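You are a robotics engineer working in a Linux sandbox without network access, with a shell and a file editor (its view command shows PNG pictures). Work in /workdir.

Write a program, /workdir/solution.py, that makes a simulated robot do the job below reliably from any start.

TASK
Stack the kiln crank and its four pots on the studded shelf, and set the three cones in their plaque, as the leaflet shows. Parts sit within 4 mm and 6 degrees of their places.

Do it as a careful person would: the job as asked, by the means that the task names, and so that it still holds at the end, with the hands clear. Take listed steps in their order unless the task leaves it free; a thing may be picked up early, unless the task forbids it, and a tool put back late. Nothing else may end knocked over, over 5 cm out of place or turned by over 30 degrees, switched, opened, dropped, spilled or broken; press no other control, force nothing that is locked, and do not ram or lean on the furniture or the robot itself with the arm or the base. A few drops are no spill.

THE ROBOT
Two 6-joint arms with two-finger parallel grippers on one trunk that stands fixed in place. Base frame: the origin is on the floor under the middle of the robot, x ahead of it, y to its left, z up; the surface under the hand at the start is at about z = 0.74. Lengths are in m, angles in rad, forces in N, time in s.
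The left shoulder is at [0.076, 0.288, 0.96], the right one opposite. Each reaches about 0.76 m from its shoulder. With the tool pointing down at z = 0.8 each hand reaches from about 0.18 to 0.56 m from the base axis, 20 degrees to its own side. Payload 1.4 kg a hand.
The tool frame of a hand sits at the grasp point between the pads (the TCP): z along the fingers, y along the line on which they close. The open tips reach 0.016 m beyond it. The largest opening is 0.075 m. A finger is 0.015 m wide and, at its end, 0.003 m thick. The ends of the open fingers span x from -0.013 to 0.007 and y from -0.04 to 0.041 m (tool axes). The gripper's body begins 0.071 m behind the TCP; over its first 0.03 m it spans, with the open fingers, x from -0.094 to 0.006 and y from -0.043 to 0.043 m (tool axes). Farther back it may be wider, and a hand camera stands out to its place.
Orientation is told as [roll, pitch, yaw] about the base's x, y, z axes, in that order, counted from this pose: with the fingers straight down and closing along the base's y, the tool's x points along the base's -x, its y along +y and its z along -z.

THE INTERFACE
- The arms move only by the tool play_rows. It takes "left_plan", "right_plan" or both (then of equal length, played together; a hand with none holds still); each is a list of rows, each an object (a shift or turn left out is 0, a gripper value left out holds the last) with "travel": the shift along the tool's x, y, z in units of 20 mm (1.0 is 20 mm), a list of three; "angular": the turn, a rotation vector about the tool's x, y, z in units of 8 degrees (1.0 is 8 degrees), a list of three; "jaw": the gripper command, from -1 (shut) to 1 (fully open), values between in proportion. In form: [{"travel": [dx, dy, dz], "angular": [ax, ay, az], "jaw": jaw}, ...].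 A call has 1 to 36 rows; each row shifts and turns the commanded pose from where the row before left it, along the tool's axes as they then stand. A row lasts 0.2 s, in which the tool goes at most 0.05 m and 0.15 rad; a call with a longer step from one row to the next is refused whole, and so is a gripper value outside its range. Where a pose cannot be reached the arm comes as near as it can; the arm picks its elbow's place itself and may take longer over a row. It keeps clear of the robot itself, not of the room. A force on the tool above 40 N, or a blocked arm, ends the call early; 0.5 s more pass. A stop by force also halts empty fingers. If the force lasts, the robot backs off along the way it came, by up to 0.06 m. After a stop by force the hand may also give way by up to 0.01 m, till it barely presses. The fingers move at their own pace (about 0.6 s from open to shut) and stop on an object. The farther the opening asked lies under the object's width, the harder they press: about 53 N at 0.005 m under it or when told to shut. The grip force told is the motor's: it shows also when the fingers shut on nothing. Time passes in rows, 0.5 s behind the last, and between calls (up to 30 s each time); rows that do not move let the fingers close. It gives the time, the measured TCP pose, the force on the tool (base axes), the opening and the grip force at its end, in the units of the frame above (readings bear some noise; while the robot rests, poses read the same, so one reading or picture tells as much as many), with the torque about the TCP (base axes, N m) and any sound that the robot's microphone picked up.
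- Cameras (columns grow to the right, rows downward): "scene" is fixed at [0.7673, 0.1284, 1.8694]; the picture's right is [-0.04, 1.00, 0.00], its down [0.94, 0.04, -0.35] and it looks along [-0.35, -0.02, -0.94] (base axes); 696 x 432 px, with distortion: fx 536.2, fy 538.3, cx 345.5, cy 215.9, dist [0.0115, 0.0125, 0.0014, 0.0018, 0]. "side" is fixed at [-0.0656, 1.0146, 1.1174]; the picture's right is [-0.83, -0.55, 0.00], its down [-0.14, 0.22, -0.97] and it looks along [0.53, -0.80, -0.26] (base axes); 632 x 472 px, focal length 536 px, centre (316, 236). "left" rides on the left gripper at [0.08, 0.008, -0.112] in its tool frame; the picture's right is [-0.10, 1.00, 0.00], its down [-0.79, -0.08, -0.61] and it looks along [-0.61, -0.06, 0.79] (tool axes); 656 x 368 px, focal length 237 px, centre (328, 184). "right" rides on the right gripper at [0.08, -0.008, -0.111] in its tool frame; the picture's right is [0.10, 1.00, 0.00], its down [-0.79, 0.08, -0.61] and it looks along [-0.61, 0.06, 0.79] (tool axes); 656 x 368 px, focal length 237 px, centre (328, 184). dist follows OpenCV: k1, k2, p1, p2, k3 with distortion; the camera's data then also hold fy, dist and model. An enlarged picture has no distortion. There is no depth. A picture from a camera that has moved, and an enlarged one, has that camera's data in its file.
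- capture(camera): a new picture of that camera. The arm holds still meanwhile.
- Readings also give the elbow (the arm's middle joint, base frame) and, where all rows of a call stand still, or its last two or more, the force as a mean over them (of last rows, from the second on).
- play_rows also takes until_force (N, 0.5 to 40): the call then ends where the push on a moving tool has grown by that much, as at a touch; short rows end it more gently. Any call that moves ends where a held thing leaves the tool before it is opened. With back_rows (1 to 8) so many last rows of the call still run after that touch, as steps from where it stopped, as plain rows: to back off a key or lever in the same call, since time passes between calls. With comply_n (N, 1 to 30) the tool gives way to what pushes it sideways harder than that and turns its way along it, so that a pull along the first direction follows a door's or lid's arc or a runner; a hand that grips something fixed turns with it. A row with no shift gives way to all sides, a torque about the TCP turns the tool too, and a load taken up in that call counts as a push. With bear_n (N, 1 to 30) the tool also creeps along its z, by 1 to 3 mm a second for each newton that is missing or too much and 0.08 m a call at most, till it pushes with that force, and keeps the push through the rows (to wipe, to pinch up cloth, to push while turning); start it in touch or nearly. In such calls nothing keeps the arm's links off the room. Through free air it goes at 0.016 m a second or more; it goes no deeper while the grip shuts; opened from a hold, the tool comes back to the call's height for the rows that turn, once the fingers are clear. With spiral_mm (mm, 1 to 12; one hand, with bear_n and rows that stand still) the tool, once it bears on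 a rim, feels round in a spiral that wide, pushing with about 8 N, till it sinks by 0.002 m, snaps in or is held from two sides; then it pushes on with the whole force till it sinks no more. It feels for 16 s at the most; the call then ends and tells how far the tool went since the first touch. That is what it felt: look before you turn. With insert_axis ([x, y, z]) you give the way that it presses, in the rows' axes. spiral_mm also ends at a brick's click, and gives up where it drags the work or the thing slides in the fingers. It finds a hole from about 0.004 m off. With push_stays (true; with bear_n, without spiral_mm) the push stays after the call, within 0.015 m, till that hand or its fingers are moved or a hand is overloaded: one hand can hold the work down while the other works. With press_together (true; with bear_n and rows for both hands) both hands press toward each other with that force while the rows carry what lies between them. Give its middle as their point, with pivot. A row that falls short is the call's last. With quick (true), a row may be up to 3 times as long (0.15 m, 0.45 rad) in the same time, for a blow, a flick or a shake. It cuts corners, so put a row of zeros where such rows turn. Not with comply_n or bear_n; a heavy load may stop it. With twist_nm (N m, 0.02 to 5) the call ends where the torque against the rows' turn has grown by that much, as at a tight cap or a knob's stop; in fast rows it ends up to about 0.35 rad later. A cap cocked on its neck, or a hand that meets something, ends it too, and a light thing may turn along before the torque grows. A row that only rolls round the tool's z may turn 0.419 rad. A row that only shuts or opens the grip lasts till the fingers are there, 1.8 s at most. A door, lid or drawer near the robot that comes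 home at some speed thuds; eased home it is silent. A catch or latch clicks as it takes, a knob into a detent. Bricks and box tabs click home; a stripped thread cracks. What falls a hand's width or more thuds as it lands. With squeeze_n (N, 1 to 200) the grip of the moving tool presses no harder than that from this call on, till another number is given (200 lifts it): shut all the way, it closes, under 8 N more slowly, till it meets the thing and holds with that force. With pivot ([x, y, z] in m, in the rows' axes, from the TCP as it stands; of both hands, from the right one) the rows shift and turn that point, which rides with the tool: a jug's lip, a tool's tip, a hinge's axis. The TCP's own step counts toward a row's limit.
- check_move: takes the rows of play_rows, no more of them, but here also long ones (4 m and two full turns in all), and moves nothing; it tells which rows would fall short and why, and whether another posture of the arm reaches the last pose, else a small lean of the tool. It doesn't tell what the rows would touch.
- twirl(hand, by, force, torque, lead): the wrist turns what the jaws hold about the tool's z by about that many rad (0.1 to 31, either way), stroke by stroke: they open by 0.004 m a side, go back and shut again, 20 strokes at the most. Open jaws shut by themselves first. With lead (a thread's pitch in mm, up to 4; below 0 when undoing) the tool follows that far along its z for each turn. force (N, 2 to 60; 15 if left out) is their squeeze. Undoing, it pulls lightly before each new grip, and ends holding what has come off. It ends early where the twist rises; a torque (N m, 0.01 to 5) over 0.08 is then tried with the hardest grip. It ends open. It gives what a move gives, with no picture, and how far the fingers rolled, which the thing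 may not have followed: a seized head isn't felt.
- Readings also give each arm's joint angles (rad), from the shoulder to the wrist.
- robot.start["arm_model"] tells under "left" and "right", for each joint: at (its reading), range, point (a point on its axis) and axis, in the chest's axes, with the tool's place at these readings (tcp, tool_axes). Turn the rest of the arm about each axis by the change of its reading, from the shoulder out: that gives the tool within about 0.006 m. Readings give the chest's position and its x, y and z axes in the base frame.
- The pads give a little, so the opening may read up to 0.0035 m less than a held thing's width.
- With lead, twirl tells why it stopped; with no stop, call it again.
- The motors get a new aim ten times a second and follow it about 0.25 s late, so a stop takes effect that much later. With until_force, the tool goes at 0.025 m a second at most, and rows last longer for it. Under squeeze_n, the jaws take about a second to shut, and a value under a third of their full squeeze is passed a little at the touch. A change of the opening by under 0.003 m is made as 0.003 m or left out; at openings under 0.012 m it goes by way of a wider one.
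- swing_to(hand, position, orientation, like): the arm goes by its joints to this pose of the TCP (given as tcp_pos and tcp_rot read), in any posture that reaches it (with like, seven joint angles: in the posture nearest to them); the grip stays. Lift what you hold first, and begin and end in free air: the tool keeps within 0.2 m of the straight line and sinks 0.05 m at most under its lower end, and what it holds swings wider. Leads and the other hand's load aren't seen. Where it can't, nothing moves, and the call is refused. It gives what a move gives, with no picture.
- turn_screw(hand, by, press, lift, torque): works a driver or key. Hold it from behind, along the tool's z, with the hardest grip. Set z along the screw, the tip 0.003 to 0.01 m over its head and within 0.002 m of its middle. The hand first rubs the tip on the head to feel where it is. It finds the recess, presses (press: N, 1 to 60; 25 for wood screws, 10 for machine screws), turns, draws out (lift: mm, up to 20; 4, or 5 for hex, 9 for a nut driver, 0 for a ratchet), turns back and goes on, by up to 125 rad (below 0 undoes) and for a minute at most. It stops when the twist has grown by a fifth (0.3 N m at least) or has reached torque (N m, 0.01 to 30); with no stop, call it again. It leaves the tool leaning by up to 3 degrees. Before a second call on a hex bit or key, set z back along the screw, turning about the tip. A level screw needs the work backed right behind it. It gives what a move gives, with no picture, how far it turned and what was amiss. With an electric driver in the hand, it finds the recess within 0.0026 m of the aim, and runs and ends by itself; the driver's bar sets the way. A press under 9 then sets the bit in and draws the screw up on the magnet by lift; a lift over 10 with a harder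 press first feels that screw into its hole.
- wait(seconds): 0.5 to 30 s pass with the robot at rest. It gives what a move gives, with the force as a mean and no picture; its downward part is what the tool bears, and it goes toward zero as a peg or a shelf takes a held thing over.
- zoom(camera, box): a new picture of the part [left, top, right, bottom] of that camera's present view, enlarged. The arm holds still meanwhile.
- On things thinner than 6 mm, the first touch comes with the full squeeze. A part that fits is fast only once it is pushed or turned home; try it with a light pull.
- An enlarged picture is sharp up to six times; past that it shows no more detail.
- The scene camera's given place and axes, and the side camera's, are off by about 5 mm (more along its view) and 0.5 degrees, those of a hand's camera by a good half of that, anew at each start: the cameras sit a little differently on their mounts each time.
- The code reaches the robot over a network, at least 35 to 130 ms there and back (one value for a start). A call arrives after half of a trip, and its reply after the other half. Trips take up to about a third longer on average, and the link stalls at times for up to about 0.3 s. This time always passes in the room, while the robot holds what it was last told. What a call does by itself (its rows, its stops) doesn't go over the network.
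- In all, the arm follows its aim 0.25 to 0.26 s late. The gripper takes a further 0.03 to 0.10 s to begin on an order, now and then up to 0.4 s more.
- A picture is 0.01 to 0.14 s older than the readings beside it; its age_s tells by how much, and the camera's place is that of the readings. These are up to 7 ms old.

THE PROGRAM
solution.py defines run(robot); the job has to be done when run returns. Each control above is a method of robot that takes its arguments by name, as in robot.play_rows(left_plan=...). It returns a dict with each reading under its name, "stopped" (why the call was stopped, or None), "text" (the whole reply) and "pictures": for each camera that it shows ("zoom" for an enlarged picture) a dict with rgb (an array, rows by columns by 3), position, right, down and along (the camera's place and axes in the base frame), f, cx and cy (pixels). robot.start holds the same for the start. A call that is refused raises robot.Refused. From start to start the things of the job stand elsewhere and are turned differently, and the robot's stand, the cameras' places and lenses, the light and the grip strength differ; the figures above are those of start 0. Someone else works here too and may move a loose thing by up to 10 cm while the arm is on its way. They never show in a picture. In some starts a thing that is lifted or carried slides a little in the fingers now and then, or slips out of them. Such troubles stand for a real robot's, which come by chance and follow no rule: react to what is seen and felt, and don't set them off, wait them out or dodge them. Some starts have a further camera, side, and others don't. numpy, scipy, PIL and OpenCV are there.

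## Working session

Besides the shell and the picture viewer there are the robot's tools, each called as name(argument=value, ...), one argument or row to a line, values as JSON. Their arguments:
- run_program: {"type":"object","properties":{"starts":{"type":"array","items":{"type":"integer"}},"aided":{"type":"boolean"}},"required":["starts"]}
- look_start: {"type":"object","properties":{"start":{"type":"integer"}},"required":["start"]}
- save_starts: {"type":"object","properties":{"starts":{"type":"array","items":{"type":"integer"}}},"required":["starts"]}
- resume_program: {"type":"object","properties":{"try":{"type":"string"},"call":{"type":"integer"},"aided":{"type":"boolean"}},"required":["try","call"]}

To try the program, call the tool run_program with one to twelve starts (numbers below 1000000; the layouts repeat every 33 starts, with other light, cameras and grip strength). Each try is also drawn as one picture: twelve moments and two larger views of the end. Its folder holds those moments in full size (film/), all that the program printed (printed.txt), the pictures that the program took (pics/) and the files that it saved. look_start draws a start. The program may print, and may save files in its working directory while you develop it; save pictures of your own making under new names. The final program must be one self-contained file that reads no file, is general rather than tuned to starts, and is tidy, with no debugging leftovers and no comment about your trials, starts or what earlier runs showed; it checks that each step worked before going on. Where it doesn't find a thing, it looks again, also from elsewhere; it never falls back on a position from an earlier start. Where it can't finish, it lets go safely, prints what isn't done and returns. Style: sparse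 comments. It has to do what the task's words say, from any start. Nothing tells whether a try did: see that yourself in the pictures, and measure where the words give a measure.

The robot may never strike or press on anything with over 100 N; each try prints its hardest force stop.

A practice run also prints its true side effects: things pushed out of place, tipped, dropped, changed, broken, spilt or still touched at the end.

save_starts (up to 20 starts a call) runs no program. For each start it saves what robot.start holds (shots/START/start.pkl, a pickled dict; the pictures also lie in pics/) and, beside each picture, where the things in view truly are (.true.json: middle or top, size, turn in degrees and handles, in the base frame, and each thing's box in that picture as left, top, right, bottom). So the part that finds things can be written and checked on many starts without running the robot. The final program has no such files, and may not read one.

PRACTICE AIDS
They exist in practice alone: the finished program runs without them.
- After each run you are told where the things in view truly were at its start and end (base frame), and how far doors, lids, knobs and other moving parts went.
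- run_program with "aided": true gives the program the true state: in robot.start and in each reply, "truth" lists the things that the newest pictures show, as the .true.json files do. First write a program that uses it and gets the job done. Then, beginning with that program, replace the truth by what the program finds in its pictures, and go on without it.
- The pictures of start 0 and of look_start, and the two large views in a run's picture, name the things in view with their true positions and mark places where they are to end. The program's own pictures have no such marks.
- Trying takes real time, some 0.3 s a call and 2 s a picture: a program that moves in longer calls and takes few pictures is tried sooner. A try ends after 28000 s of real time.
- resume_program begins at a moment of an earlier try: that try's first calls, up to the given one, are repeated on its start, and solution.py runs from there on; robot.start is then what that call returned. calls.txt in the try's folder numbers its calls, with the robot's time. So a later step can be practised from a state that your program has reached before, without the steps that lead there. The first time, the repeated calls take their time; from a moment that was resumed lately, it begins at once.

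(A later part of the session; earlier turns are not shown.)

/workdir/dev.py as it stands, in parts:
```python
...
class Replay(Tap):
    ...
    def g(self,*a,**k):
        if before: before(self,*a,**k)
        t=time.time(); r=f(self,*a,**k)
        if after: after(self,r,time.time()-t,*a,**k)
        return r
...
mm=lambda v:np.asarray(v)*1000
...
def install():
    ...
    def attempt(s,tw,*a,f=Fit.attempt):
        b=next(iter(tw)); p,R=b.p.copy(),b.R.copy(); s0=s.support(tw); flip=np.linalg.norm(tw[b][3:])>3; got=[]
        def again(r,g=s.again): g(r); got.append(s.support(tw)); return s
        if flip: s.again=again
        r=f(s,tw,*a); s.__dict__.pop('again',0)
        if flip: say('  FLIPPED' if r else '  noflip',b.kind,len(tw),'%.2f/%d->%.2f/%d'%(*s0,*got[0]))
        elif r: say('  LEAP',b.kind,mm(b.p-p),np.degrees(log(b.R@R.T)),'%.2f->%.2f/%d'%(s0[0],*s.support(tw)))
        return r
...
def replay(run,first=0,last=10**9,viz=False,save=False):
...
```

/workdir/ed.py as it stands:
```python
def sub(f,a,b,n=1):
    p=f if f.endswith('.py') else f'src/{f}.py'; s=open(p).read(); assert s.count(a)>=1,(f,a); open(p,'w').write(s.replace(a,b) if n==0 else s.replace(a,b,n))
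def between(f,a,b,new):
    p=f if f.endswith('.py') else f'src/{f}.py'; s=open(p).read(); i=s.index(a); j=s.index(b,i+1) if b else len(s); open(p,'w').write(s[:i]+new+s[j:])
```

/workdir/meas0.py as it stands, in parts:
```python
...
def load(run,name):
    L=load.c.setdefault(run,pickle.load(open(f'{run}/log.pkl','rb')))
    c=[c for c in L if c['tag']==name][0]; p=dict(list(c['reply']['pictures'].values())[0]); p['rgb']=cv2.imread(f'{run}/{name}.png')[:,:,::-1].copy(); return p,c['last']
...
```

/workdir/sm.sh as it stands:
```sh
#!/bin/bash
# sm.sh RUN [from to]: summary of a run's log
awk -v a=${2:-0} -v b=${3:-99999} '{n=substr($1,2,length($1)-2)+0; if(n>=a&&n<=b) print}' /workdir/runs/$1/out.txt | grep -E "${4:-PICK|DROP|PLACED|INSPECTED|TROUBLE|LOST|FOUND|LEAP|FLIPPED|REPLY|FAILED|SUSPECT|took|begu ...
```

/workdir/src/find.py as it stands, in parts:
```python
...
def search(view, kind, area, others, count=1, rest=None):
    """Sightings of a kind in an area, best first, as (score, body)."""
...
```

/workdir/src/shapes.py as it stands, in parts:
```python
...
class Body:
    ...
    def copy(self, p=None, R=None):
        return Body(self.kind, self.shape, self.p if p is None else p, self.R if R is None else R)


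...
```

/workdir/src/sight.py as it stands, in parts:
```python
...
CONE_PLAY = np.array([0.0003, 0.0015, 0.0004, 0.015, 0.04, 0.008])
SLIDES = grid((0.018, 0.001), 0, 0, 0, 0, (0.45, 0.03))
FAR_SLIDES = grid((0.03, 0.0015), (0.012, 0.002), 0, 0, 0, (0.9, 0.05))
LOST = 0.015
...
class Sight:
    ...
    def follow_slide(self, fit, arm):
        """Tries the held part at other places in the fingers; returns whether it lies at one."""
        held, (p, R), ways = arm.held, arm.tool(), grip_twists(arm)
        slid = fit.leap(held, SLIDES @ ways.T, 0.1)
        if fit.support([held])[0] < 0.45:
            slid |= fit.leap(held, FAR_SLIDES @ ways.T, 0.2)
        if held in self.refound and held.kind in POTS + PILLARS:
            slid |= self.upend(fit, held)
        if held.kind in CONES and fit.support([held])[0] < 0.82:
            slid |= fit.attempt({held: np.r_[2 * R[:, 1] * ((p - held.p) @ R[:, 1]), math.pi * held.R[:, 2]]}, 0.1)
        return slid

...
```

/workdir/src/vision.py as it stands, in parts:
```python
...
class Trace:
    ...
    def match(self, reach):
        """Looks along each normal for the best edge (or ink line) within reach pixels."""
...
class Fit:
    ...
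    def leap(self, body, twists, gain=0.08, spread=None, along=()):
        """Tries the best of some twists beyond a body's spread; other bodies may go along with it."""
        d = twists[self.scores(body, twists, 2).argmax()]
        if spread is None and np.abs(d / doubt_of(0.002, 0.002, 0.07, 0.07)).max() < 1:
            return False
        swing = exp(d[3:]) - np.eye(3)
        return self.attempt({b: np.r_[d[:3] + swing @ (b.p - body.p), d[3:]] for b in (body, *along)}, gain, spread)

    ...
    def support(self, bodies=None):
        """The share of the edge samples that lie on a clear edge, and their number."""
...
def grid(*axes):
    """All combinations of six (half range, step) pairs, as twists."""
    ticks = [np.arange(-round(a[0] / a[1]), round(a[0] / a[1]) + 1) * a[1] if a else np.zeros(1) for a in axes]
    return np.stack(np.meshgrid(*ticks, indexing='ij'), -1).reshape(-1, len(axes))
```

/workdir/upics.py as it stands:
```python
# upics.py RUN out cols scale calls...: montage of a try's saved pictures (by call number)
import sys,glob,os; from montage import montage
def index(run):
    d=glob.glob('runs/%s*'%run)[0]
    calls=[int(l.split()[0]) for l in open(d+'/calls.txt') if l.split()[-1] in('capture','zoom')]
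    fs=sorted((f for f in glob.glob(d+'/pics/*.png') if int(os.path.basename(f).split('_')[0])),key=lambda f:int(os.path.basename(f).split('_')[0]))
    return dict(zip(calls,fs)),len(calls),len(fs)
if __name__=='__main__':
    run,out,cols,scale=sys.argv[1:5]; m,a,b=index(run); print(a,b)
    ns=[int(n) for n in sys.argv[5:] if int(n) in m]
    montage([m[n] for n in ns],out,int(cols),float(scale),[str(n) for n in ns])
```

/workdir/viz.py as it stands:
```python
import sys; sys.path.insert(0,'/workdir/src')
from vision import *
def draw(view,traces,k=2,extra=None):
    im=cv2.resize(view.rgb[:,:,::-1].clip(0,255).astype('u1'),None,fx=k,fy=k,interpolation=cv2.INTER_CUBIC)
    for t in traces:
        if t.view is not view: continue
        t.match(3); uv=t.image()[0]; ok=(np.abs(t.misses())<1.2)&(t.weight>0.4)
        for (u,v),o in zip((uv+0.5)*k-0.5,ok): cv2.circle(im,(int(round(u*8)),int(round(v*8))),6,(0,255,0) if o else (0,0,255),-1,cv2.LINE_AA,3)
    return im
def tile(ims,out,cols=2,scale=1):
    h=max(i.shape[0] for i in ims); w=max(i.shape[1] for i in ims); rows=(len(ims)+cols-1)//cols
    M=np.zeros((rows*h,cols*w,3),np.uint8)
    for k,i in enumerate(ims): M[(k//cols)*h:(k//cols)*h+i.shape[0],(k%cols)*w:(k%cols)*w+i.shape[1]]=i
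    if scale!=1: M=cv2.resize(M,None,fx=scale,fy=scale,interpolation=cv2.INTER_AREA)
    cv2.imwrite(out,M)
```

View /workdir/tmp/a.png

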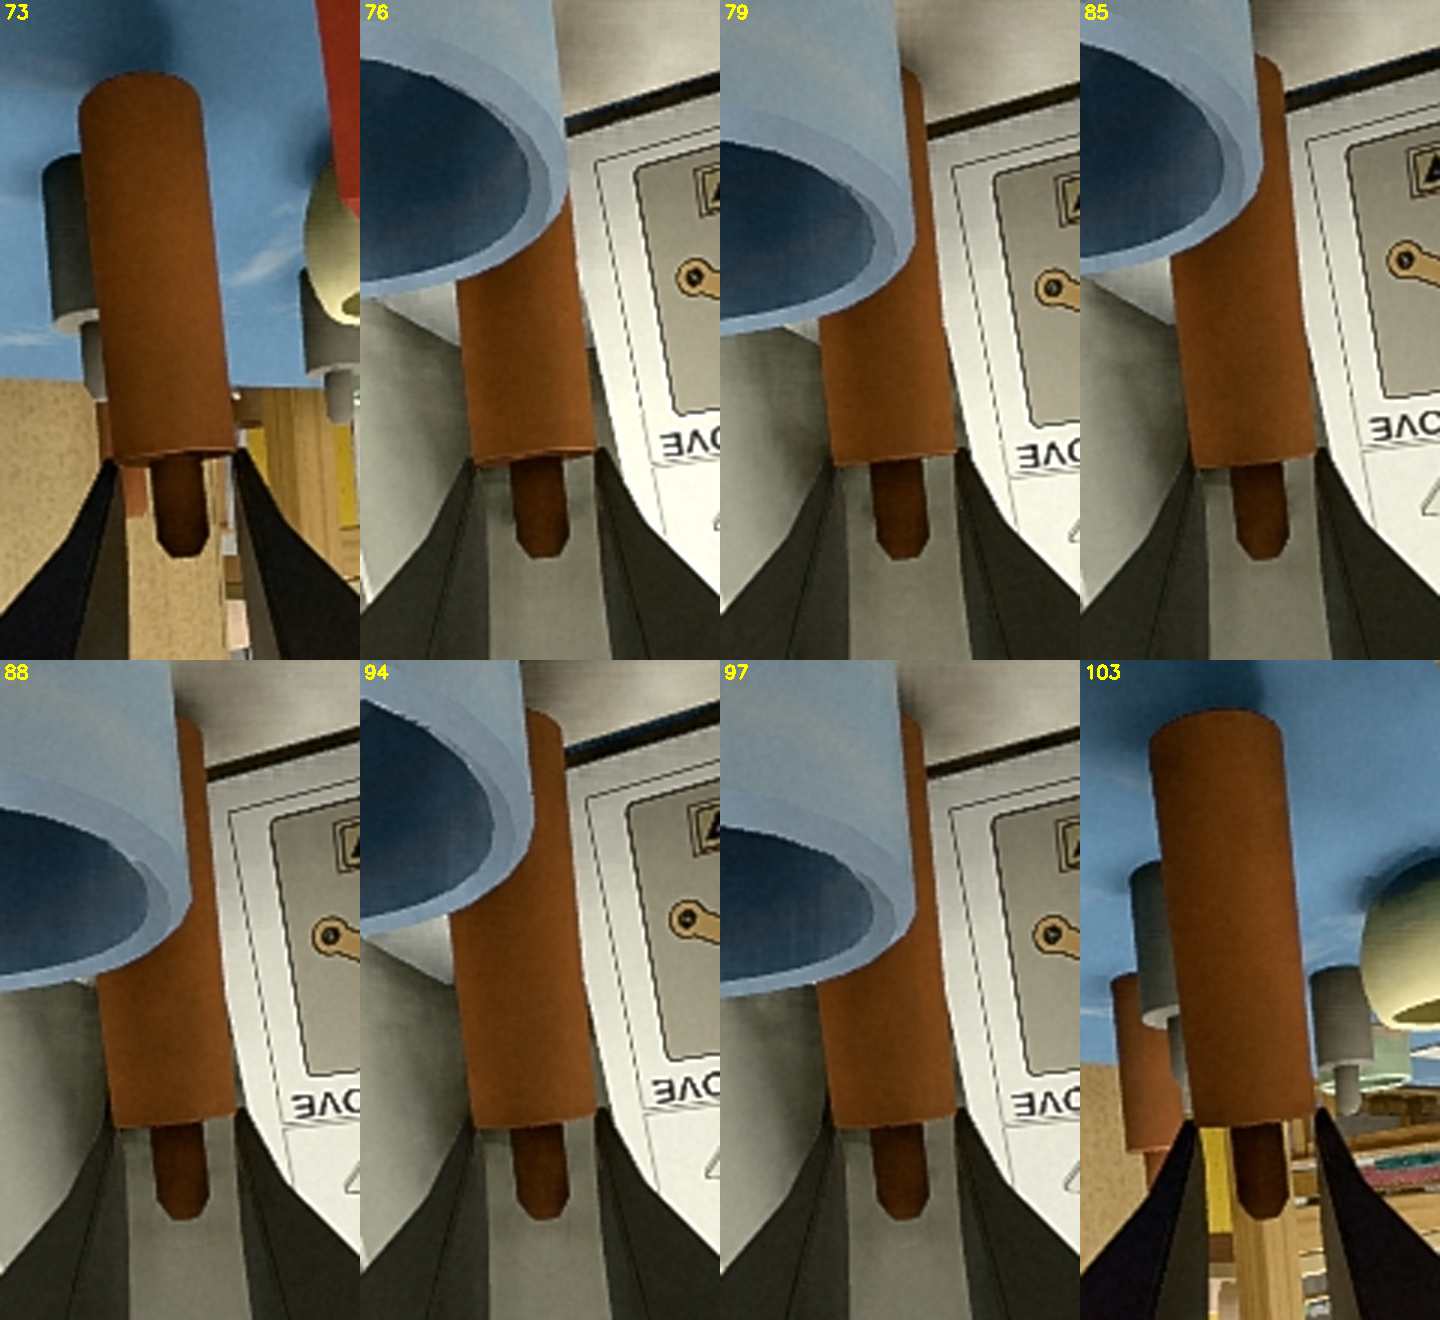

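resume_program(
  try="036_start131",
  call=81,
  aided=true,
)

```text
start 131: the program ran to its end; ended at 164 s after 3 calls; force stops 0; side effects: crank pillar is still touched; picture: runs/038_start131/film.png
truly, at the start (base frame, m): studded kiln shelf middle [0.586, 0.101, 0.752], turned -91.0 degrees; blue sake cup middle [0.336, -0.302, 0.768], turned -29.0 degrees; tall crank pillar middle [0.43, -0.155, 0.785], turned 47.0 degrees; tall crank pillar middle [0.479, -0.289, 0.785], turned -106.0 degrees; tall crank pillar middle [0.678, -0.07, 0.785], turned 48.0 degrees; three-armed setter middle [0.425, 0.305, 0.746], turned -87.0 degrees; pink ramekin middle [0.617, -0.176, 0.755], turned 61.0 degrees; short crank pillar middle [0.368, 0.149, 0.77], turned 134.0 degrees; short crank pillar middle [0.562, -0.386, 0.77], turned 57.0 degrees; short crank pillar middle [0.532, -0.051, 0.77], turned -16.0 degrees; three-armed setter middle [0.592, 0.311, 0.746], turned -83.0 degrees; green ramekin middle [0.654, -0.317, 0.755], turned 166.0 degrees; short crank pillar middle [0.393, 0.051, 0.77], turned -23.0 degrees; short crank pillar middle [0.55, -0.245, 0.77], turned -93.0 degrees; short crank pillar middle [0.437, -0.208, 0.77], turned 90.0 degrees; three-armed setter middle [0.468, 0.512, 0.746], turned -163.0 degrees
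truly, at the end (base frame, m): studded kiln shelf middle [0.586, 0.101, 0.752], turned -91.0 degrees; blue sake cup middle [0.609, 0.101, 0.784], turned 17.0 degrees; tall crank pillar middle [0.687, 0.098, 0.802], turned 83.0 degrees; tall crank pillar middle [0.479, -0.289, 0.785], turned -106.0 degrees; tall crank pillar middle [0.678, -0.07, 0.785], turned 48.0 degrees; three-armed setter middle [0.425, 0.305, 0.746], turned -87.0 degrees; pink ramekin middle [0.617, -0.176, 0.755], turned 61.0 degrees; short crank pillar middle [0.368, 0.149, 0.77], turned 134.0 degrees; short crank pillar middle [0.562, -0.386, 0.77], turned 57.0 degrees; short crank pillar middle [0.532, -0.051, 0.77], turned -16.0 degrees; three-armed setter middle [0.592, 0.311, 0.746], turned -83.0 degrees; green ramekin middle [0.654, -0.317, 0.755], turned 166.0 degrees; short crank pillar middle [0.393, 0.051, 0.77], turned -23.0 degrees; short crank pillar middle [0.55, -0.245, 0.77], turned -93.0 degrees; short crank pillar middle [0.437, -0.208, 0.77], turned 90.0 degrees; three-armed setter middle [0.468, 0.512, 0.746], turned -163.0 degrees
z': [0.756, 0.849]}
{'name': 'tall crank pillar', 'centre': [0.479, -0.289, 0.785], 'size': [0.025, 0.025, 0.09], 'yaw': -106.0, 'tilt': 0, 'foot_top_z': [0.74, 0.83]}
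{'name': 'tall crank pillar', 'centre': [0.678, -0.07, 0.785], 'size': [0.025, 0.025, 0.09], 'yaw': 48.0, 'tilt': 0, 'foot_top_z': [0.74, 0.83]}
{'name': 'three-armed setter', 'centre': [0.425, 0.305, 0.746], 'size': [0.155, 0.138, 0.012], 'yaw': -87.0, 'tilt': 0, 'foot_top_z': [0.74, 0.752]}
{'name': 'pink ramekin', 'centre': [0.617, -0.176, 0.755], 'size': [0.056, 0.054, 0.03], 'yaw': 61.0, 'tilt': 0, 'foot_top_z': [0.74, 0.77]}
{'name': 'short crank pillar', 'centre': [0.368, 0.149, 0.77], 'size': [0.025, 0.025, 0.06], 'yaw': 134.0, 'tilt': 0, 'foot_top_z': [0.74, 0.8]}
{'name': 'short crank pillar', 'centre': [0.562, -0.386, 0.77], 'size': [0.025, 0.025, 0.06], 'yaw': 57.0, 'tilt': 0, 'foot_top_z': [0.74, 0.8]}
{'name': 'short crank pillar', 'centre': [0.532, -0.051, 0.77], 'size': [0.025, 0.025, 0.06], 'yaw': -16.0, 'tilt': 0, 'foot_top_z': [0.74, 0.8]}
{'name': 'three-armed setter', 'centre': [0.592, 0.311, 0.746], 'size': [0.155, 0.138, 0.012], 'yaw': -83.0, 'tilt': 0, 'foot_top_z': [0.74, 0.752]}
{'name': 'green ramekin', 'centre': [0.654, -0.317, 0.755], 'size': [0.056, 0.054, 0.03], 'yaw': 166.0, 'tilt': 0, 'foot_top_z': [0.74, 0.77]}
{'name': 'short crank pillar', 'centre': [0.393, 0.051, 0.77], 'size': [0.025, 0.025, 0.06], 'yaw': -23.0, 'tilt': 0, 'foot_top_z': [0.74, 0.8]}
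{'name': 'short crank pillar', 'centre': [0.55, -0.245, 0.77], 'size': [0.025, 0.025, 0.06], 'yaw': -93.0, 'tilt': 0, 'foot_top_z': [0.74, 0.8]}
{'name': 'short crank pillar', 'centre': [0.437, -0.208, 0.77], 'size': [0.025, 0.025, 0.06], 'yaw': 90.0, 'tilt': 0, 'foot_top_z': [0.74, 0.8]}
{'name': 'three-armed setter', 'centre': [0.468, 0.512, 0.746], 'size': [0.155, 0.138, 0.012], 'yaw': -163.0, 'tilt': 0, 'foot_top_z': [0.74, 0.752]}
{'name': 'blue sake cup', 'centre': [0.609, 0.101, 0.784], 'size': [0.054, 0.052, 0.056], 'yaw': 17.0, 'tilt': 0, 'foot_top_z': [0.756, 0.812]}
{'name': 'tall crank pillar', 'centre': [0.687, 0.098, 0.802], 'size': [0.025, 0.025, 0.09], 'yaw': 83.0, 'tilt': 8, 'foot_top_z': [0.756, 0.849]}
{'name': 'tall crank pillar', 'centre': [0.479, -0.289, 0.785], 'size': [0.025, 0.025, 0.09], 'yaw': -106.0, 'tilt': 0, 'foot_top_z': [0.74, 0.83]}
{'name': 'tall crank pillar', 'centre': [0.678, -0.07, 0.785], 'size': [0.025, 0.025, 0.09], 'yaw': 48.0, 'tilt': 0, 'foot_top_z': [0.74, 0.83]}
```

```bash
cd /workdir && python - <<'E'
from upics import index; import cv2, numpy as np, json
from viz import tile
ims=[]
for run,ks in (('036_start131',(62,66,73,76)),('037_start131',(60,64,69,72))):
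    m,_,_=index(run)
    for k in ks:
        im=cv2.imread(m[k]); j=json.load(open(m[k][:-3]+'json')); print(k,j['position'],j['along'])
        c=cv2.resize(im[0:220,260:400],None,fx=2.5,fy=2.5,interpolation=cv2.INTER_CUBIC); cv2.putText(c,run[:3]+':'+str(k),(4,18),0,0.6,(0,255,255),2); ims.append(c)
tile(ims,'tmp/a.png',4,1.0)
E
head -c 900 runs/038_start131/printed.txt; ./sm.sh 037_start131 0 60 "PICK"
```

```text
62 [0.3712, -0.0212, 0.8348] [0.4562, -0.8896, -0.0218]
66 [0.3712, -0.0249, 0.8016] [0.447, -0.8944, -0.0183]
73 [0.3712, -0.022, 0.8336] [0.452, -0.8918, -0.0181]
76 [0.5517, 0.1483, 0.8467] [0.9417, -0.3314, -0.0576]
60 [0.3727, -0.0222, 0.8362] [0.4525, -0.8916, -0.0204]
64 [0.371, -0.0239, 0.8015] [0.4498, -0.893, -0.02]
69 [0.3684, -0.023, 0.8314] [0.45, -0.8928, -0.021]
72 [0.5514, 0.1482, 0.8441] [0.9409, -0.3355, -0.0455]
{'left_tcp_pos': [0.689, 0.1029, 0.8269], 'left_tcp_rot': [-0.023, -0.907, -0.26], 'left_force': [-0.9, -0.6, 2.8], 'left_mean force': [-0.34, -0.08, 2.11], 'left_wrist_torque': [0.02, 0.09, 0.02], 'left_width': 0.0238, 'left_finger_force': 29.6, 'left_joint angles': [0.305, 1.098, 0.0, 1.0, 0.138, 1.585, 0.028], 'left_elbow': [0.3031, 0.223, 1.0802]}
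{'name': 'studded kiln shelf', 'centre': [0.586, 0.101, 0.752], 'size': [0.2, 0.226, 0.024], 'yaw': -91.0, 'tilt': 0, 'foot_top_z': [0.74, 0.764]}
{'name': 'blue sake cup', 'centre': [0.609, 0.101, 0.784], 'size': [0.054, 0.052, 0.056], 'yaw': 17.0, 'tilt': 0, 'foot_top_z': [0.756, 0.812]}
{'name': 'tall crank pillar', 'centre': [0.687, 0.098, 0.802], 'size': [0.025, 0.025, 0.09], 'yaw': 83.0, 'tilt': 8, 'foot_top_z': [0.756, 0.849]}
{'name': 'tall crank pillar', 'centre': [0.479, -0.289, 0.785], 'size': [0.025, 0.025, 0.09], 'yaw': -106.0,[28] PICK blue left [334.6 -306.9 740. ] -> [607.7 96.9 756. ] tilt 54 pt [0. 0. 38.] cost 0.1+0.0
[56] PICK tall left [428.4 -159.9 740. ] -> [680.3 95.4 756. ] tilt 54 pt [0. 0. 56.] cost 0.1+0.1
```

View /workdir/tmp/a.png

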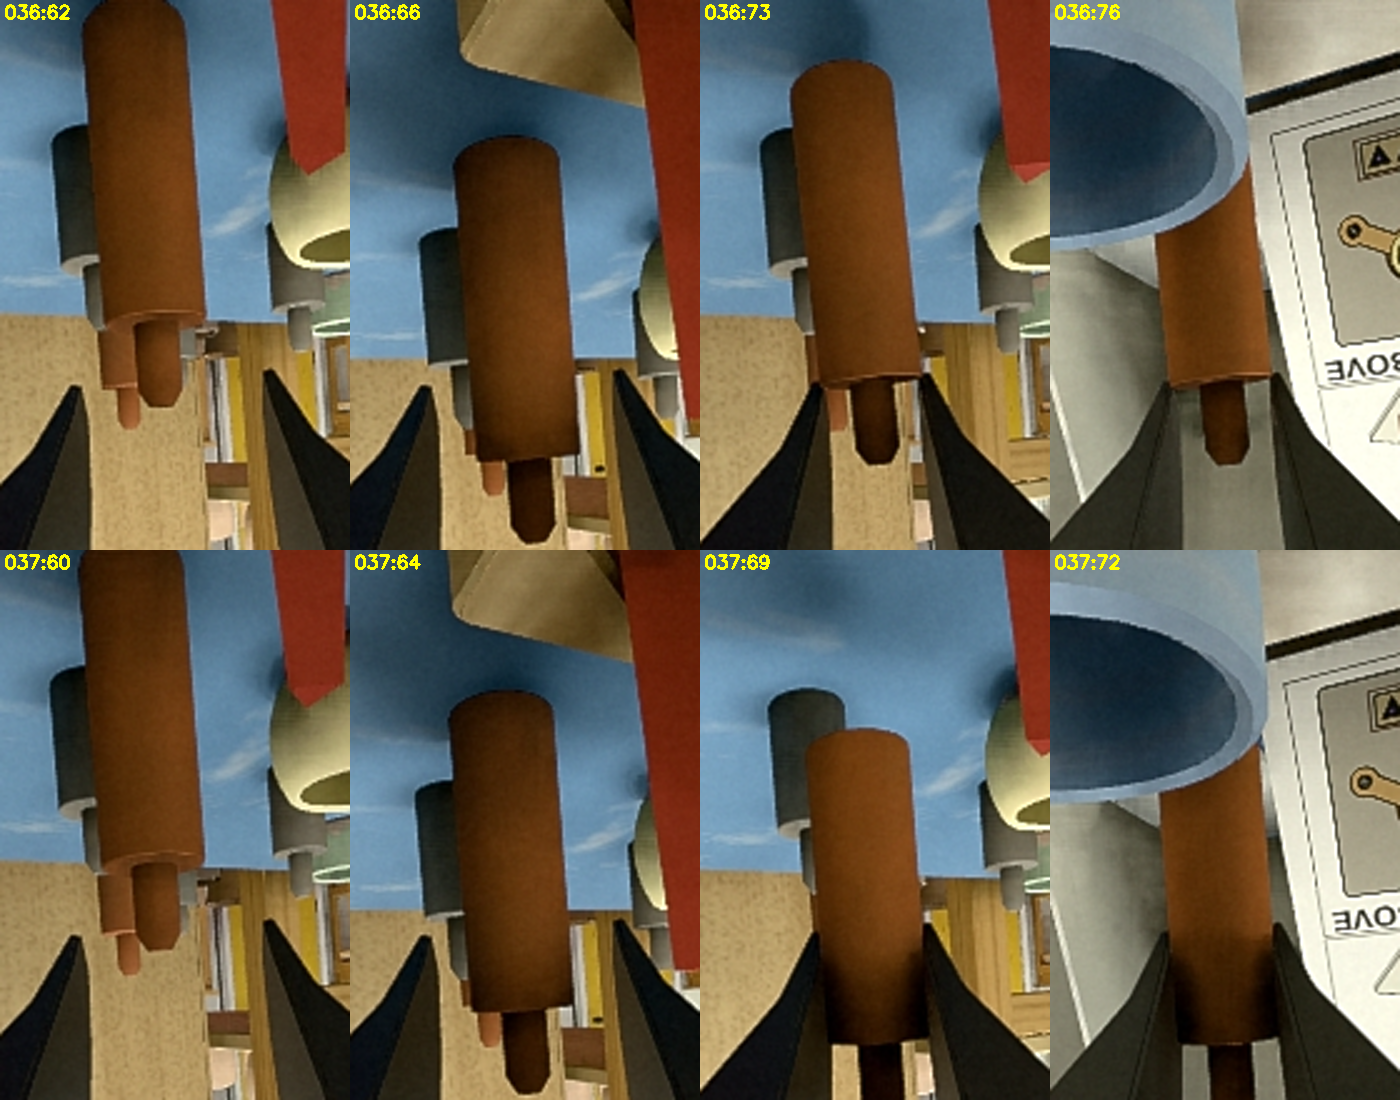

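```bash
cd /workdir && sed -n '/^class Fit/,$p' src/vision.py
```

```text
class Fit:
    """Moves an eye and some loose bodies, each within its spread, till their edges lie on the pictures' edges."""

    def __init__(self, views, bodies, loose, eye_spread, blockers=(), riders=(), gap=4.0):
        self.views, self.bodies, self.eye, self.gap = views, list(bodies), views[0].eye, gap
        self.blockers, self.riders = list(bodies) + list(blockers), list(riders)
        self.slots, count = {}, 0
        for thing, spread in {self.eye: eye_spread, **loose}.items():
            self.slots[thing] = (slice(count, count + spread.shape[1]), spread)
            count += spread.shape[1]
        self.x = np.zeros(count)
        self.home = {t: (t.p.copy(), t.R.copy()) for t in list(self.slots) + self.riders}
        self.trace()

    def trace(self):
        traces = (Trace(v, b, self.blockers, self.gap) for v in self.views for b in self.bodies)
        self.traces = [t for t in traces if len(t.pts)]

    def twist(self, thing):
        if thing not in self.slots:
            return np.zeros(6)
        part, spread = self.slots[thing]
        return spread @ self.x[part]

    def place(self):
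        for thing, (p, R) in self.home.items():
            d = self.twist(thing)
            thing.p, thing.R = p + d[:3], exp(d[3:]) @ R
        p, R = self.home[self.eye]
        turn = self.eye.R @ R.T
        for b in self.riders:
            b.p, b.R = self.eye.p + turn @ (b.p - p), turn @ b.R

    def undo(self):
        self.x[:] = 0
        self.place()

    def scores(self, thing, twists, spread):
        """How well the edges would lie after each of many twists of the eye or of one body."""
        chosen = [b for b in self.bodies if b not in self.riders] if thing is self.eye else [thing]
        turns, score, count = Rotation.from_rotvec(twists[:, 3:]).as_matrix(), np.zeros(len(twists)), 1e-6
        traces = [t for t in self.traces if t.body in chosen]
        skip = 1 + sum(len(t.pts) for t in traces) * len(twists) // 3000000
        if thing is self.eye:
            M = (turns @ self.eye.R).swapaxes(1, 2)
            M = np.dstack([M, -M @ twists[:, :3, None]])
        else:
            M = np.dstack([self.eye.R.T @ turns, (thing.p - self.eye.p + twists[:, :3]) @ self.eye.R])
        for t in traces:
            v, n, pts = t.view, t.image()[1][::skip], t.body.at(t.pts[::skip]) - thing.p
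            pts = np.c_[pts, np.ones(len(pts))].T.astype(np.float32)
            x, y, z = (M[:, k].astype(np.float32) @ pts for k in range(3))
            z = v.f / np.maximum(z, 1e-3)
            x, y = x * z + float(v.centre[0]), y * z + float(v.centre[1])
            x[(y < 1) | (y > int(v.size[1]) - 2)] = -9
            y += (np.round(np.arctan2(n[:, 1], n[:, 0]) * 8 / math.pi) % 8 * v.size[1]).astype(np.float32)
            score += cv2.remap(v.edge_map(spread * (v.f / self.views[0].f) ** 0.8), x, y, cv2.INTER_LINEAR).sum(1)
            count += len(n)
        return score / count

    def sweep(self, thing, twists, spread):
        """Takes the likeliest of many twists."""
        part, factor = self.slots[thing]
        steps = twists @ np.linalg.pinv(factor).T
        self.x[part] += steps[np.argmax(self.scores(thing, twists, spread) - 0.002 * ((steps + self.x[part]) ** 2).sum(1))]
        self.place()
        self.trace()

    def anchor(self, body, p, R):
        """Counts a body's spread from another pose than the one it has."""
        part, spread = self.slots[body]
        self.home[body], self.x[part] = (p, R), np.linalg.pinv(spread) @ np.r_[body.p - p, log(body.R @ R.T)]

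    def leap(self, body, twists, gain=0.08, spread=None, along=()):
        """Tries the best of some twists beyond a body's spread; other bodies may go along with it."""
        d = twists[self.scores(body, twists, 2).argmax()]
        if spread is None and np.abs(d / doubt_of(0.002, 0.002, 0.07, 0.07)).max() < 1:
            return False
        swing = exp(d[3:]) - np.eye(3)
        return self.attempt({b: np.r_[d[:3] + swing @ (b.p - body.p), d[3:]] for b in (body, *along)}, gain, spread)

    def attempt(self, twists, gain, spread=None):
        """Moves some bodies, each by its twist, if they fit clearly better then."""
        former, (before, samples) = (self.x.copy(), dict(self.home), dict(self.slots)), self.support(twists)
        for body, d in twists.items():
            (p, R), (part, own), made = self.home[body], self.slots[body], self.twist(body)
            self.home[body] = p + made[:3] + d[:3], exp(d[3:]) @ exp(made[3:]) @ R
            self.x[part], self.slots[body] = 0, (part, own if spread is None else spread)
        share, count = self.again((5, 3, 2)).support(twists)
        if share >= max(before + gain, 0.5) and count >= 20 and share * count > 0.9 * before * samples:
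            return True
        self.x, self.home, self.slots = former
        self.again((3, 2))
        return False

    def again(self, reaches):
        self.place()
        self.trace()
        return self.settle(reaches)

    def without(self, bodies):
        """Settles anew with no regard to some bodies."""
        everything = self.bodies, self.blockers
        self.bodies, self.blockers = ([b for b in some if b not in bodies] for some in everything)
        self.again((5, 3, 2))
        self.bodies, self.blockers = everything
        self.trace()

    def settle(self, reaches=(6, 4, 3, 2)):
        self.info = np.eye(len(self.x))
        for i, reach in enumerate(reaches):
            if i == len(reaches) - 2:
                self.trace()
            for t in self.traces:
                t.match(reach)
            for cut in (1.0, 0.6, 0.4):
                self.info, pull = np.eye(len(self.x)), -self.x
                for t in self.traces:
                    J = np.zeros((len(t.pts), len(self.x)))
                    slopes, depth = t.slopes(self.eye.p)
                    if t.body not in self.riders:
                        part, spread = self.slots[self.eye]
                        J[:, part] = -slopes @ spread
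                    if t.body in self.slots:
                        part, spread = self.slots[t.body]
                        J[:, part] = t.slopes(t.body.p)[0] @ spread
                    r = t.misses()
                    w = t.weight / (1 + (r / (cut * reach)) ** 2) ** 2 / (1.5 + (0.0005 * t.view.f / depth) ** 2)
                    self.info += J.T @ (w[:, None] * J)
                    pull = pull + J.T @ (w * r)
                self.x = self.x + np.linalg.solve(self.info, pull)
                self.place()
        return self

    def covariance(self, thing):
        part, spread = self.slots[thing]
        return spread @ np.linalg.inv(self.info)[part, part] @ spread.T

    def support(self, bodies=None):
        """The share of the edge samples that lie on a clear edge, and their number."""
        good, count = 0.0, 0
        for t in self.traces:
            if bodies is None or t.body in bodies:
                t.match(3)
                slack = 0.9 + 0.0002 * t.view.f / t.image()[2]
                good += (t.weight * (np.abs(t.misses()) < slack)).sum()
                count += len(t.pts)
        return good / max(count, 1), count


def grid(*axes):
    """All combinations of six (half range, step) pairs, as twists."""
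    ticks = [np.arange(-round(a[0] / a[1]), round(a[0] / a[1]) + 1) * a[1] if a else np.zeros(1) for a in axes]
    return np.stack(np.meshgrid(*ticks, indexing='ij'), -1).reshape(-1, len(axes))
```

```bash
cd /workdir && python - <<'E'
import glob,re
for f in sorted(glob.glob('runs/0[1-3]*/out.txt')):
    held=None
    for l in open(f):
        m=re.match(r'\[(\d+)\] PICK (\w+)',l)
        if m: kind=m[2]; held=None
        if '  grip' in l: held=kind
        if 'release at' in l: held=None
        m=re.match(r'\[(\d+)\]   LEAP (\w+)',l)
        if m and m[2]==held and not ('plaque'==held and 0): print(f[5:-8],re.sub(' +',' ',l.strip()))
E
```

```text
012_start0 [302] LEAP setter [ 0.8 0.2 -1.8] [-0.7 -4.9 -0.5]
012_start0 [361] LEAP green [ 2.5 -0.2 -1.3] [ 0.1 -0. -0. ]
012_start0 [389] LEAP short [ 3. -0.2 0.5] [-0.1 -1.4 -0. ]
012_start0 [415] LEAP short [ 3. -1.8 -9.4] [-1. -1.9 -0. ]
012_start0 [444] LEAP short [ 4.7 0.2 -1. ] [-0.1 0.4 0. ]
012_start0 [584] LEAP red [-0.9 -5.3 -2.6] [-17.8 2.4 0.1]
012_start0 [587] LEAP red [1. 4.4 5.7] [11. -1.9 -0.1]
012_start0 [618] LEAP red [-3.4 -1.4 2.5] [-4.5 9.3 -0.4]
012_start0 [624] LEAP red [-0.7 -4.5 -2.4] [-6.9 0.7 0.2]
015_start1 [677] LEAP red [ 1.3 -3.6 0.3] [-4.9 -1.7 0.3] 0.80->0.94/196
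015_start2 [616] LEAP plaque [ 0.1 -1.9 -21.4] [-7. -0.5 0. ] 0.75->0.91/166
015_start2 [624] LEAP plaque [ 0.1 -2.8 -15.8] [-5. -0.5 0. ] 0.66->0.84/347
015_start2 [629] LEAP plaque [ 0.4 -4. -15.4] [-5.2 -0.4 -0. ] 0.30->0.66/365
017_start6 [708] LEAP teal [3.6 3. 0.8] [ 4.5 -5.2 -0.6] 0.84->0.97/198
017_start6 [774] LEAP teal [3.7 3.4 0.6] [ 4.7 -5. -0.6] 0.78->0.93/191
017_start6 [806] LEAP teal [3.2 0.3 0.3] [ 0.3 -3.4 -0.1] 0.84->0.94/74
017_start7 [290] LEAP short [ 3.2 -0. -14.9] [-0.1 -5.9 -0. ] 0.32->0.76/321
018_start13 [561] LEAP pink [-12.5 14.4 0. ] [0. 0. 0.] 0.19->0.65/197
018_start7 [306] LEAP short [ 1.1 0.4 -3.4] [ 0.2 -0.5 0. ] 0.42->0.83/363
024_start12 [108] LEAP tall [ 4.3 0.2 -18.9] [ 0.2 -5.1 -0. ] 0.44->0.74/368
024_start14 [837] LEAP red [-3.7 2.2 -0.6] [ 3.5 5.9 -0.6] 0.69->0.82/178
024_start14 [938] LEAP teal [-2. -0.1 0.8] [ 0.1 3.5 -0.2] 0.61->0.77/221
028_start27 [202] LEAP pink [ 0.3 0.3 -8.5] [ 1.6 -2.5 0. ] 0.23->0.76/607
028_start27 [769] LEAP purple [0.3 2. 0.7] [ 3.4 -0.6 0.2] 0.86->0.96/163
028_start29 [305] LEAP tall [-11.6 -11.8 2.3] [-10.6 10.5 -0. ] 0.38->0.80/303
028_start29 [327] LEAP tall [-13.1 -3.6 0.2] [-3.7 12.9 0.7] 0.39->0.74/339
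028_start29 [384] LEAP tall [-12.7 -13. 2.5] [-11.7 11.5 -0.1] 0.37->0.79/303
028_start29 [460] LEAP tall [-9.1 -9.1 1.7] [-8.5 8.4 0. ] 0.39->0.80/288
028_start29 [479] LEAP tall [-7.4 -4. -0.6] [-4. 7.2 0.1] 0.59->0.79/336
030_start30 [116] LEAP tall [ 8.8 2.2 -18.7] [ 2.3 -8.8 0. ] 0.47->0.62/399
```

```bash
cd /workdir && cat > swap.py <<'E'
# replays 037_start131 with the pictures of the slid pillar from 036_start131
import dev,sys,cv2,json; from dev import *
from upics import index
m,_,_=index('036_start131'); SW={69:73,70:74,72:76,73:77}
orig=dev.read_log
def rl(path,want=None):
    for i,(n,kw,r) in enumerate(orig(path,want)):
        if i in SW:
            p=next(iter(r['pictures'].values())); j=json.load(open(m[SW[i]][:-3]+'json'))
            p['rgb']=cv2.imread(m[SW[i]])[:,:,::-1].copy(); p.update({k:j[k] for k in('f','cx','cy')})
        yield n,kw,r
dev.read_log=rl
f=Fit.attempt
def attempt(s,tw,gain,*a):
    b=next(iter(tw)); s0=s.support(tw); got=[]
    def again(r,g=s.again): g(r); got.append(s.support(tw)); return s
    s.again=again; r=f(s,tw,gain,*a); del s.again
    print('   try',b.kind,mm(tw[b]),'%.2f/%d->%.2f/%d'%(*s0,*got[0]),r); return r
Fit.attempt=attempt
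dev.replay('037_start131',56,73,viz=True)
E
python swap.py 2>&1 | tail -14
```

```text
[61]   look l [-0.4  0.1  0.  -0.4 -0.5  1. ] 0.89/1710  tall [0.1 0.2 0.  0.  0.  0. ] 0.89/444  1s
[62]     shift miss [ 0.2 -1.4  1.2] [-3.6 -2.2 -0.4] droop [ 0.2 -1.9  2.3 -5.7 -1.5  1.6] F [-2.2  0.7  1.3]
[62]   settle [ 0.2 -1.4  1.2] in 0
[63]     shift miss [-0.4 -0.  -1.3] [-0.8  0.4 -1.2] droop [ 0.2 -0.8  3.3 -7.9 -2.4  1.5] F [-1.8  0.5  1.4]
[65]   look l [0.2 0.4 0.1 0.5 0.  0.2] 0.92/1581  tall [-0.4  0.9  0.   0.   0.   0. ] 0.94/446  1s
[66]     shift miss [ 0.6 -0.  -0.2] [ 6.2 -0.5  0.8] droop [-0.7  0.2 -0.1 -3.3 -0.4  0.2] F [ 1.4 -0.3  1.1]
[66]   settle [ 0.6 -0.  -0.2] in 1
[67]   grip 24.2 28.1
[68]     shift miss [1.4 0.1 3.4] [-1.5 -1.8  0.6] droop [-0.  -1.5 -2.5  0.2 -1.2 -0.2] F [ 0.7 -0.6 -1.5]
   try tall [   9.6  -16.7  -15.7 -311.9 -179.8    0.3] 0.55/324->0.49/415 False
[70]   look l [ 2.   0.4  2.4 -0.7 -1.5  1.7] 0.81/1420  tall [ -0.4  -1.4  -0.7 -23.5  16.9   0.3] 0.55/323  1s
   try tall [  20.5   -6.   -15.9 -110.2 -374.1   -0.3] 0.53/232->0.52/310 False
[73]   look l [ 1.1  0.6  0.4  9.2 -1.7 -2.1] 0.71/1104  tall [  0.5  -0.8   0.6 -14.5  -4.9   0.2] 0.54/229  1s
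[74] END of replay play_rows play_rows
```

```bash
cd /workdir && awk '$4=="wait"{printf "%s ",$1}' runs/036_start138/calls.txt; echo; sed -n 575,735p runs/036_start138/calls.txt | awk '{printf "%s%s ",$1,substr($4,1,1)}'; echo; python - <<'E'
import glob,re,numpy as np
S={}
for f in sorted(glob.glob('runs/0[2-3]*/out.txt')):
    held=None
    for l in open(f):
        m=re.match(r'\[(\d+)\] PICK (\w+)',l)
        if m: kind=m[2]; held=None
        if '  grip' in l: held=kind
        if 'release at' in l or 'TROUBLE' in l: held=None
        m=re.search(r'look . .*? (\w+) \[[^\]]*\] ([\d.]+)/(\d+)',l)
        if m and m[1]==held: S.setdefault(held,[]).append(float(m[2]))
for k,v in S.items(): print(k,len(v),np.percentile(v,[0,1,5,25,50]).round(2))
E
```

```text
172 326 481 625 633 638 646 661 678 697 
575c 576z 577p 578p 579p 580p 581p 582p 583p 584p 585c 586z 587c 588z 589p 590p 591p 592p 593c 594z 595p 596p 597p 598p 599p 600c 601z 602p 603p 604p 605c 606z 607p 608p 609p 610p 611c 612z 613p 614c 615z 616p 617c 618z 619p 620p 621p 622p 623c 624z 625w 626p 627p 628c 629z 630p 631c 632z 633w 634p 635p 636c 637z 638w 639p 640p 641c 642z 643p 644c 645z 646w 647p 648p 649c 650z 651p 652c 653z 654p 655p 656p 657p 658p 659c 660z 661w 662p 663p 664c 665z 666p 667c 668z 669p 670p 671p 672p 673p 674p 675p 676c 677z 678w 679p 680p 681c 682z 683p 684c 685z 686p 687p 688p 689p 690p 691c 692z 693p 694p 695c 696z 697w 698p 699p 700c 701z 702p 703p 704c 705z 706p 707p 708p 709c 710z 711p 712c 713z 714p 715c 716z 717p 718p 719p 720p 721p 722c 723z 724p 725p 726p 727p 728p 729p 730c 731z 732p 733p 734p 735p Traceback (most recent call last):
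  File "<stdin>", line 8, in <module>
NameError: name 'kind' is not defined
```

```bash
cd /workdir && python upics.py 036_start138 tmp/a.png 4 0.6 600 605 611 614 617 623 628 631 636 641 644 649 652 659 664 667 676 681 684 691 695 700 704 709; python - <<'E'
import glob,re,numpy as np
S={}
for f in sorted(glob.glob('runs/0[2-3]*/out.txt')):
    held=kind=None
    for l in open(f):
        m=re.match(r'\[(\d+)\] PICK (\w+)',l)
        if m: kind=m[2]; held=None
        if '  grip' in l: held=kind
        if 'release at' in l or 'TROUBLE' in l: held=None
        m=re.search(r'look . .*? (\w+) \[[^\]]*\] ([\d.]+)/(\d+)',l)
        if m and m[1]==held: S.setdefault(held,[]).append(float(m[2]))
for k,v in S.items(): print(k,len(v),np.percentile(v,[0,1,5,25,50]).round(2))
E
```

```text
348 348
blue 112 [0.66 0.66 0.71 0.77 0.81]
tall 291 [0.6  0.64 0.74 0.82 0.87]
setter 230 [0.54 0.59 0.66 0.72 0.76]
pink 109 [0.57 0.59 0.62 0.71 0.74]
short 494 [0.06 0.57 0.62 0.69 0.76]
green 108 [0.6  0.62 0.66 0.72 0.76]
yellow 70 [0.52 0.55 0.59 0.7  0.78]
plaque 85 [0.43 0.45 0.66 0.77 0.82]
red 68 [0.7  0.72 0.74 0.84 0.9 ]
teal 65 [0.77 0.78 0.83 0.89 0.92]
purple 67 [0.85 0.87 0.89 0.94 0.96]
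```

View /workdir/tmp/a.png

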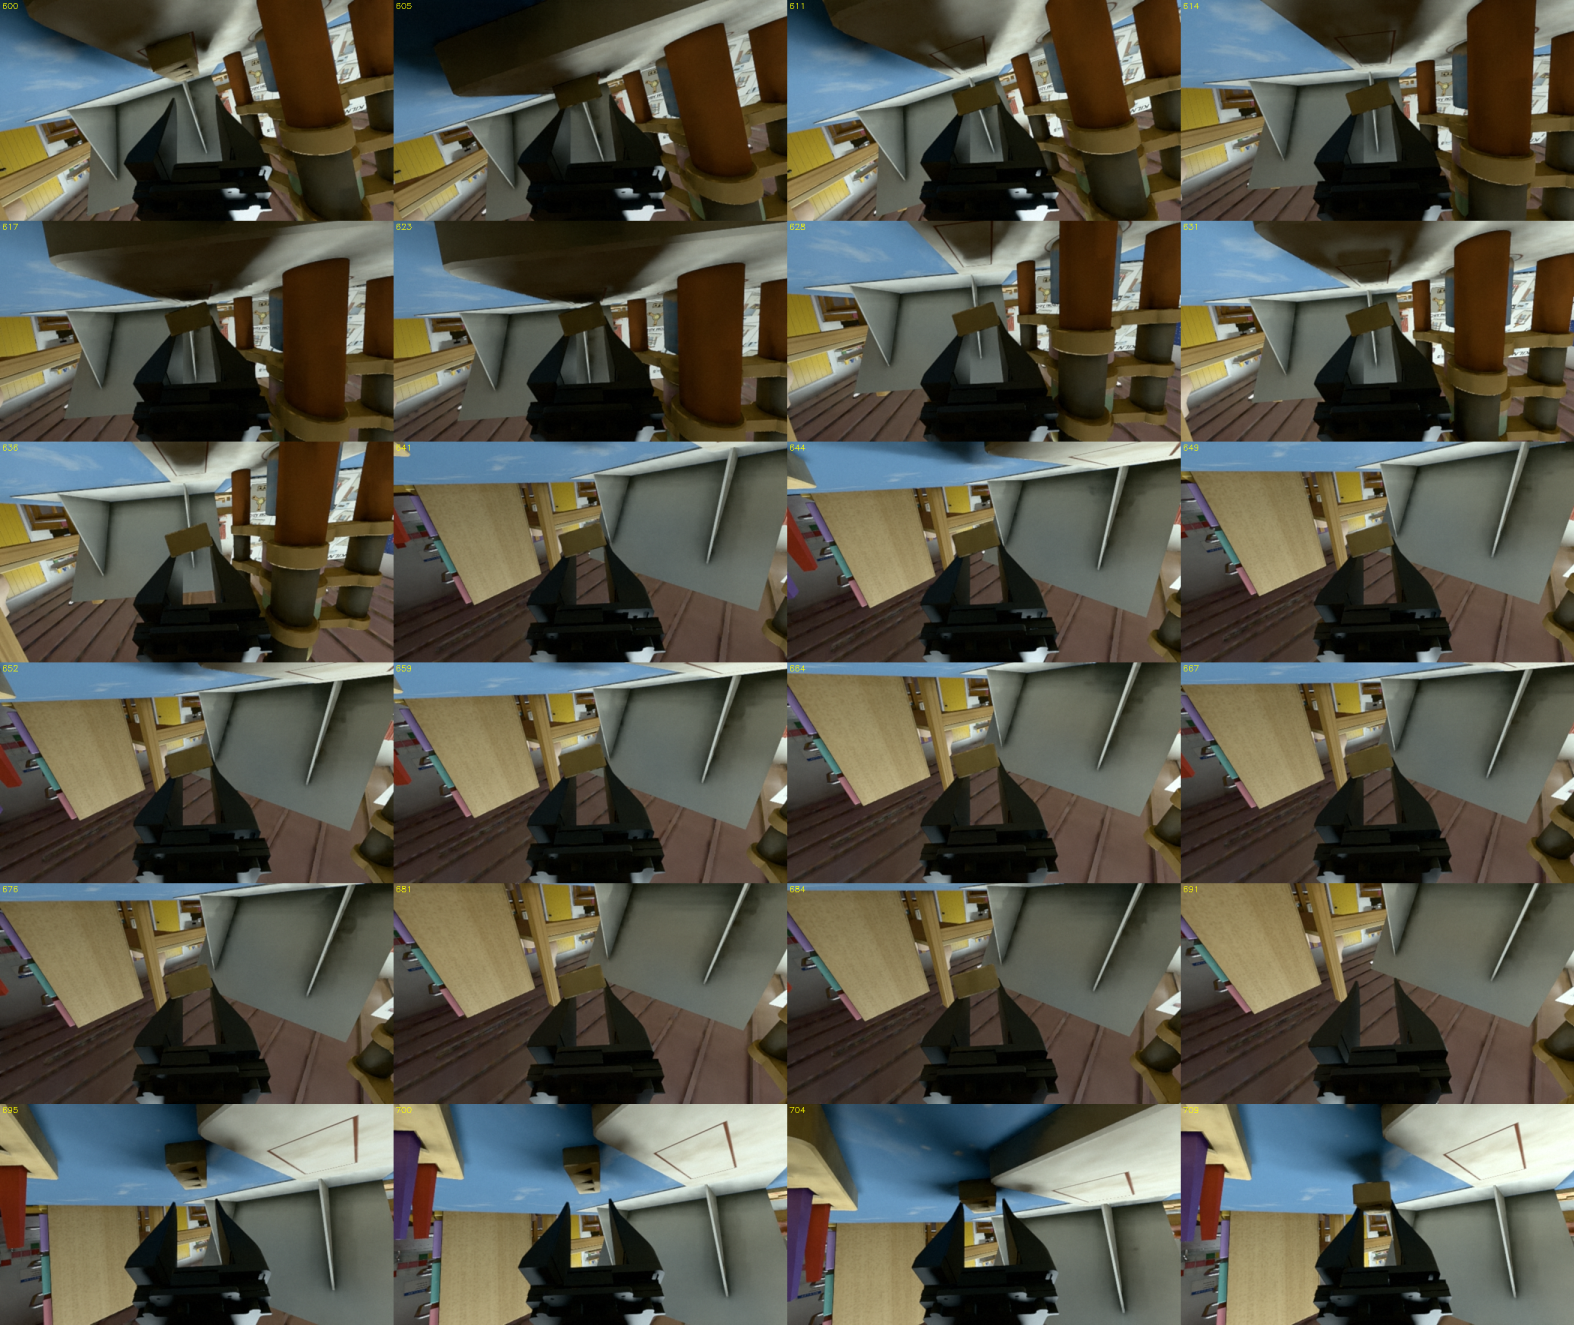

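```bash
cd /workdir && python - <<'E'
from ed import *
sub('sight','''SLIDES = grid((0.018, 0.001), 0, 0, 0, 0, (0.45, 0.03))
''','''SLIDES = grid((0.028, 0.001), 0, 0, 0, 0, (0.45, 0.03))
ROLLS = grid((0.006, 0.001), 0, (0.003, 0.001), 0, (0.36, 0.04), (0.09, 0.03))
''')
sub('sight','''        if fit.support([held])[0] < 0.45:
            slid |= fit.leap(held, FAR_SLIDES @ ways.T, 0.2)
''','''        if held.kind == 'plaque':
            slid |= fit.leap(held, ROLLS @ ways.T, 0.1)
        if fit.support([held])[0] < 0.6:
            slid |= fit.leap(held, FAR_SLIDES @ ways.T, 0.2)
''')
E
python swap.py 2>&1 | tail -8
```

```text
[66]   settle [ 0.6 -0.  -0.2] in 1
[67]   grip 24.2 28.1
[68]     shift miss [1.4 0.1 3.4] [-1.5 -1.8  0.6] droop [-0.  -1.5 -2.5  0.2 -1.2 -0.2] F [ 0.7 -0.6 -1.5]
   try tall [ -0.  -0. -25.   0.   0.   0.] 0.55/324->0.91/394 True
[70]   LEAP tall [ -0.3  -1.2 -25.4] [ 0.1  0.3 -0.1] 0.55->0.91/394
[70]   look l [ 2.   0.4  2.4 -0.7 -1.4  1.7] 0.91/1497  tall [-0.3 -1.1 -0.5  1.9  5.1 -1.5] 0.91/394  1s
[73]   look l [ 1.2  0.5  0.6 11.3 -0.7 -2.2] 0.79/1172  tall [-2.1  0.  -0.8 10.4 23.9 -3.1] 0.90/300  1s
[74] END of replay play_rows play_rows
```

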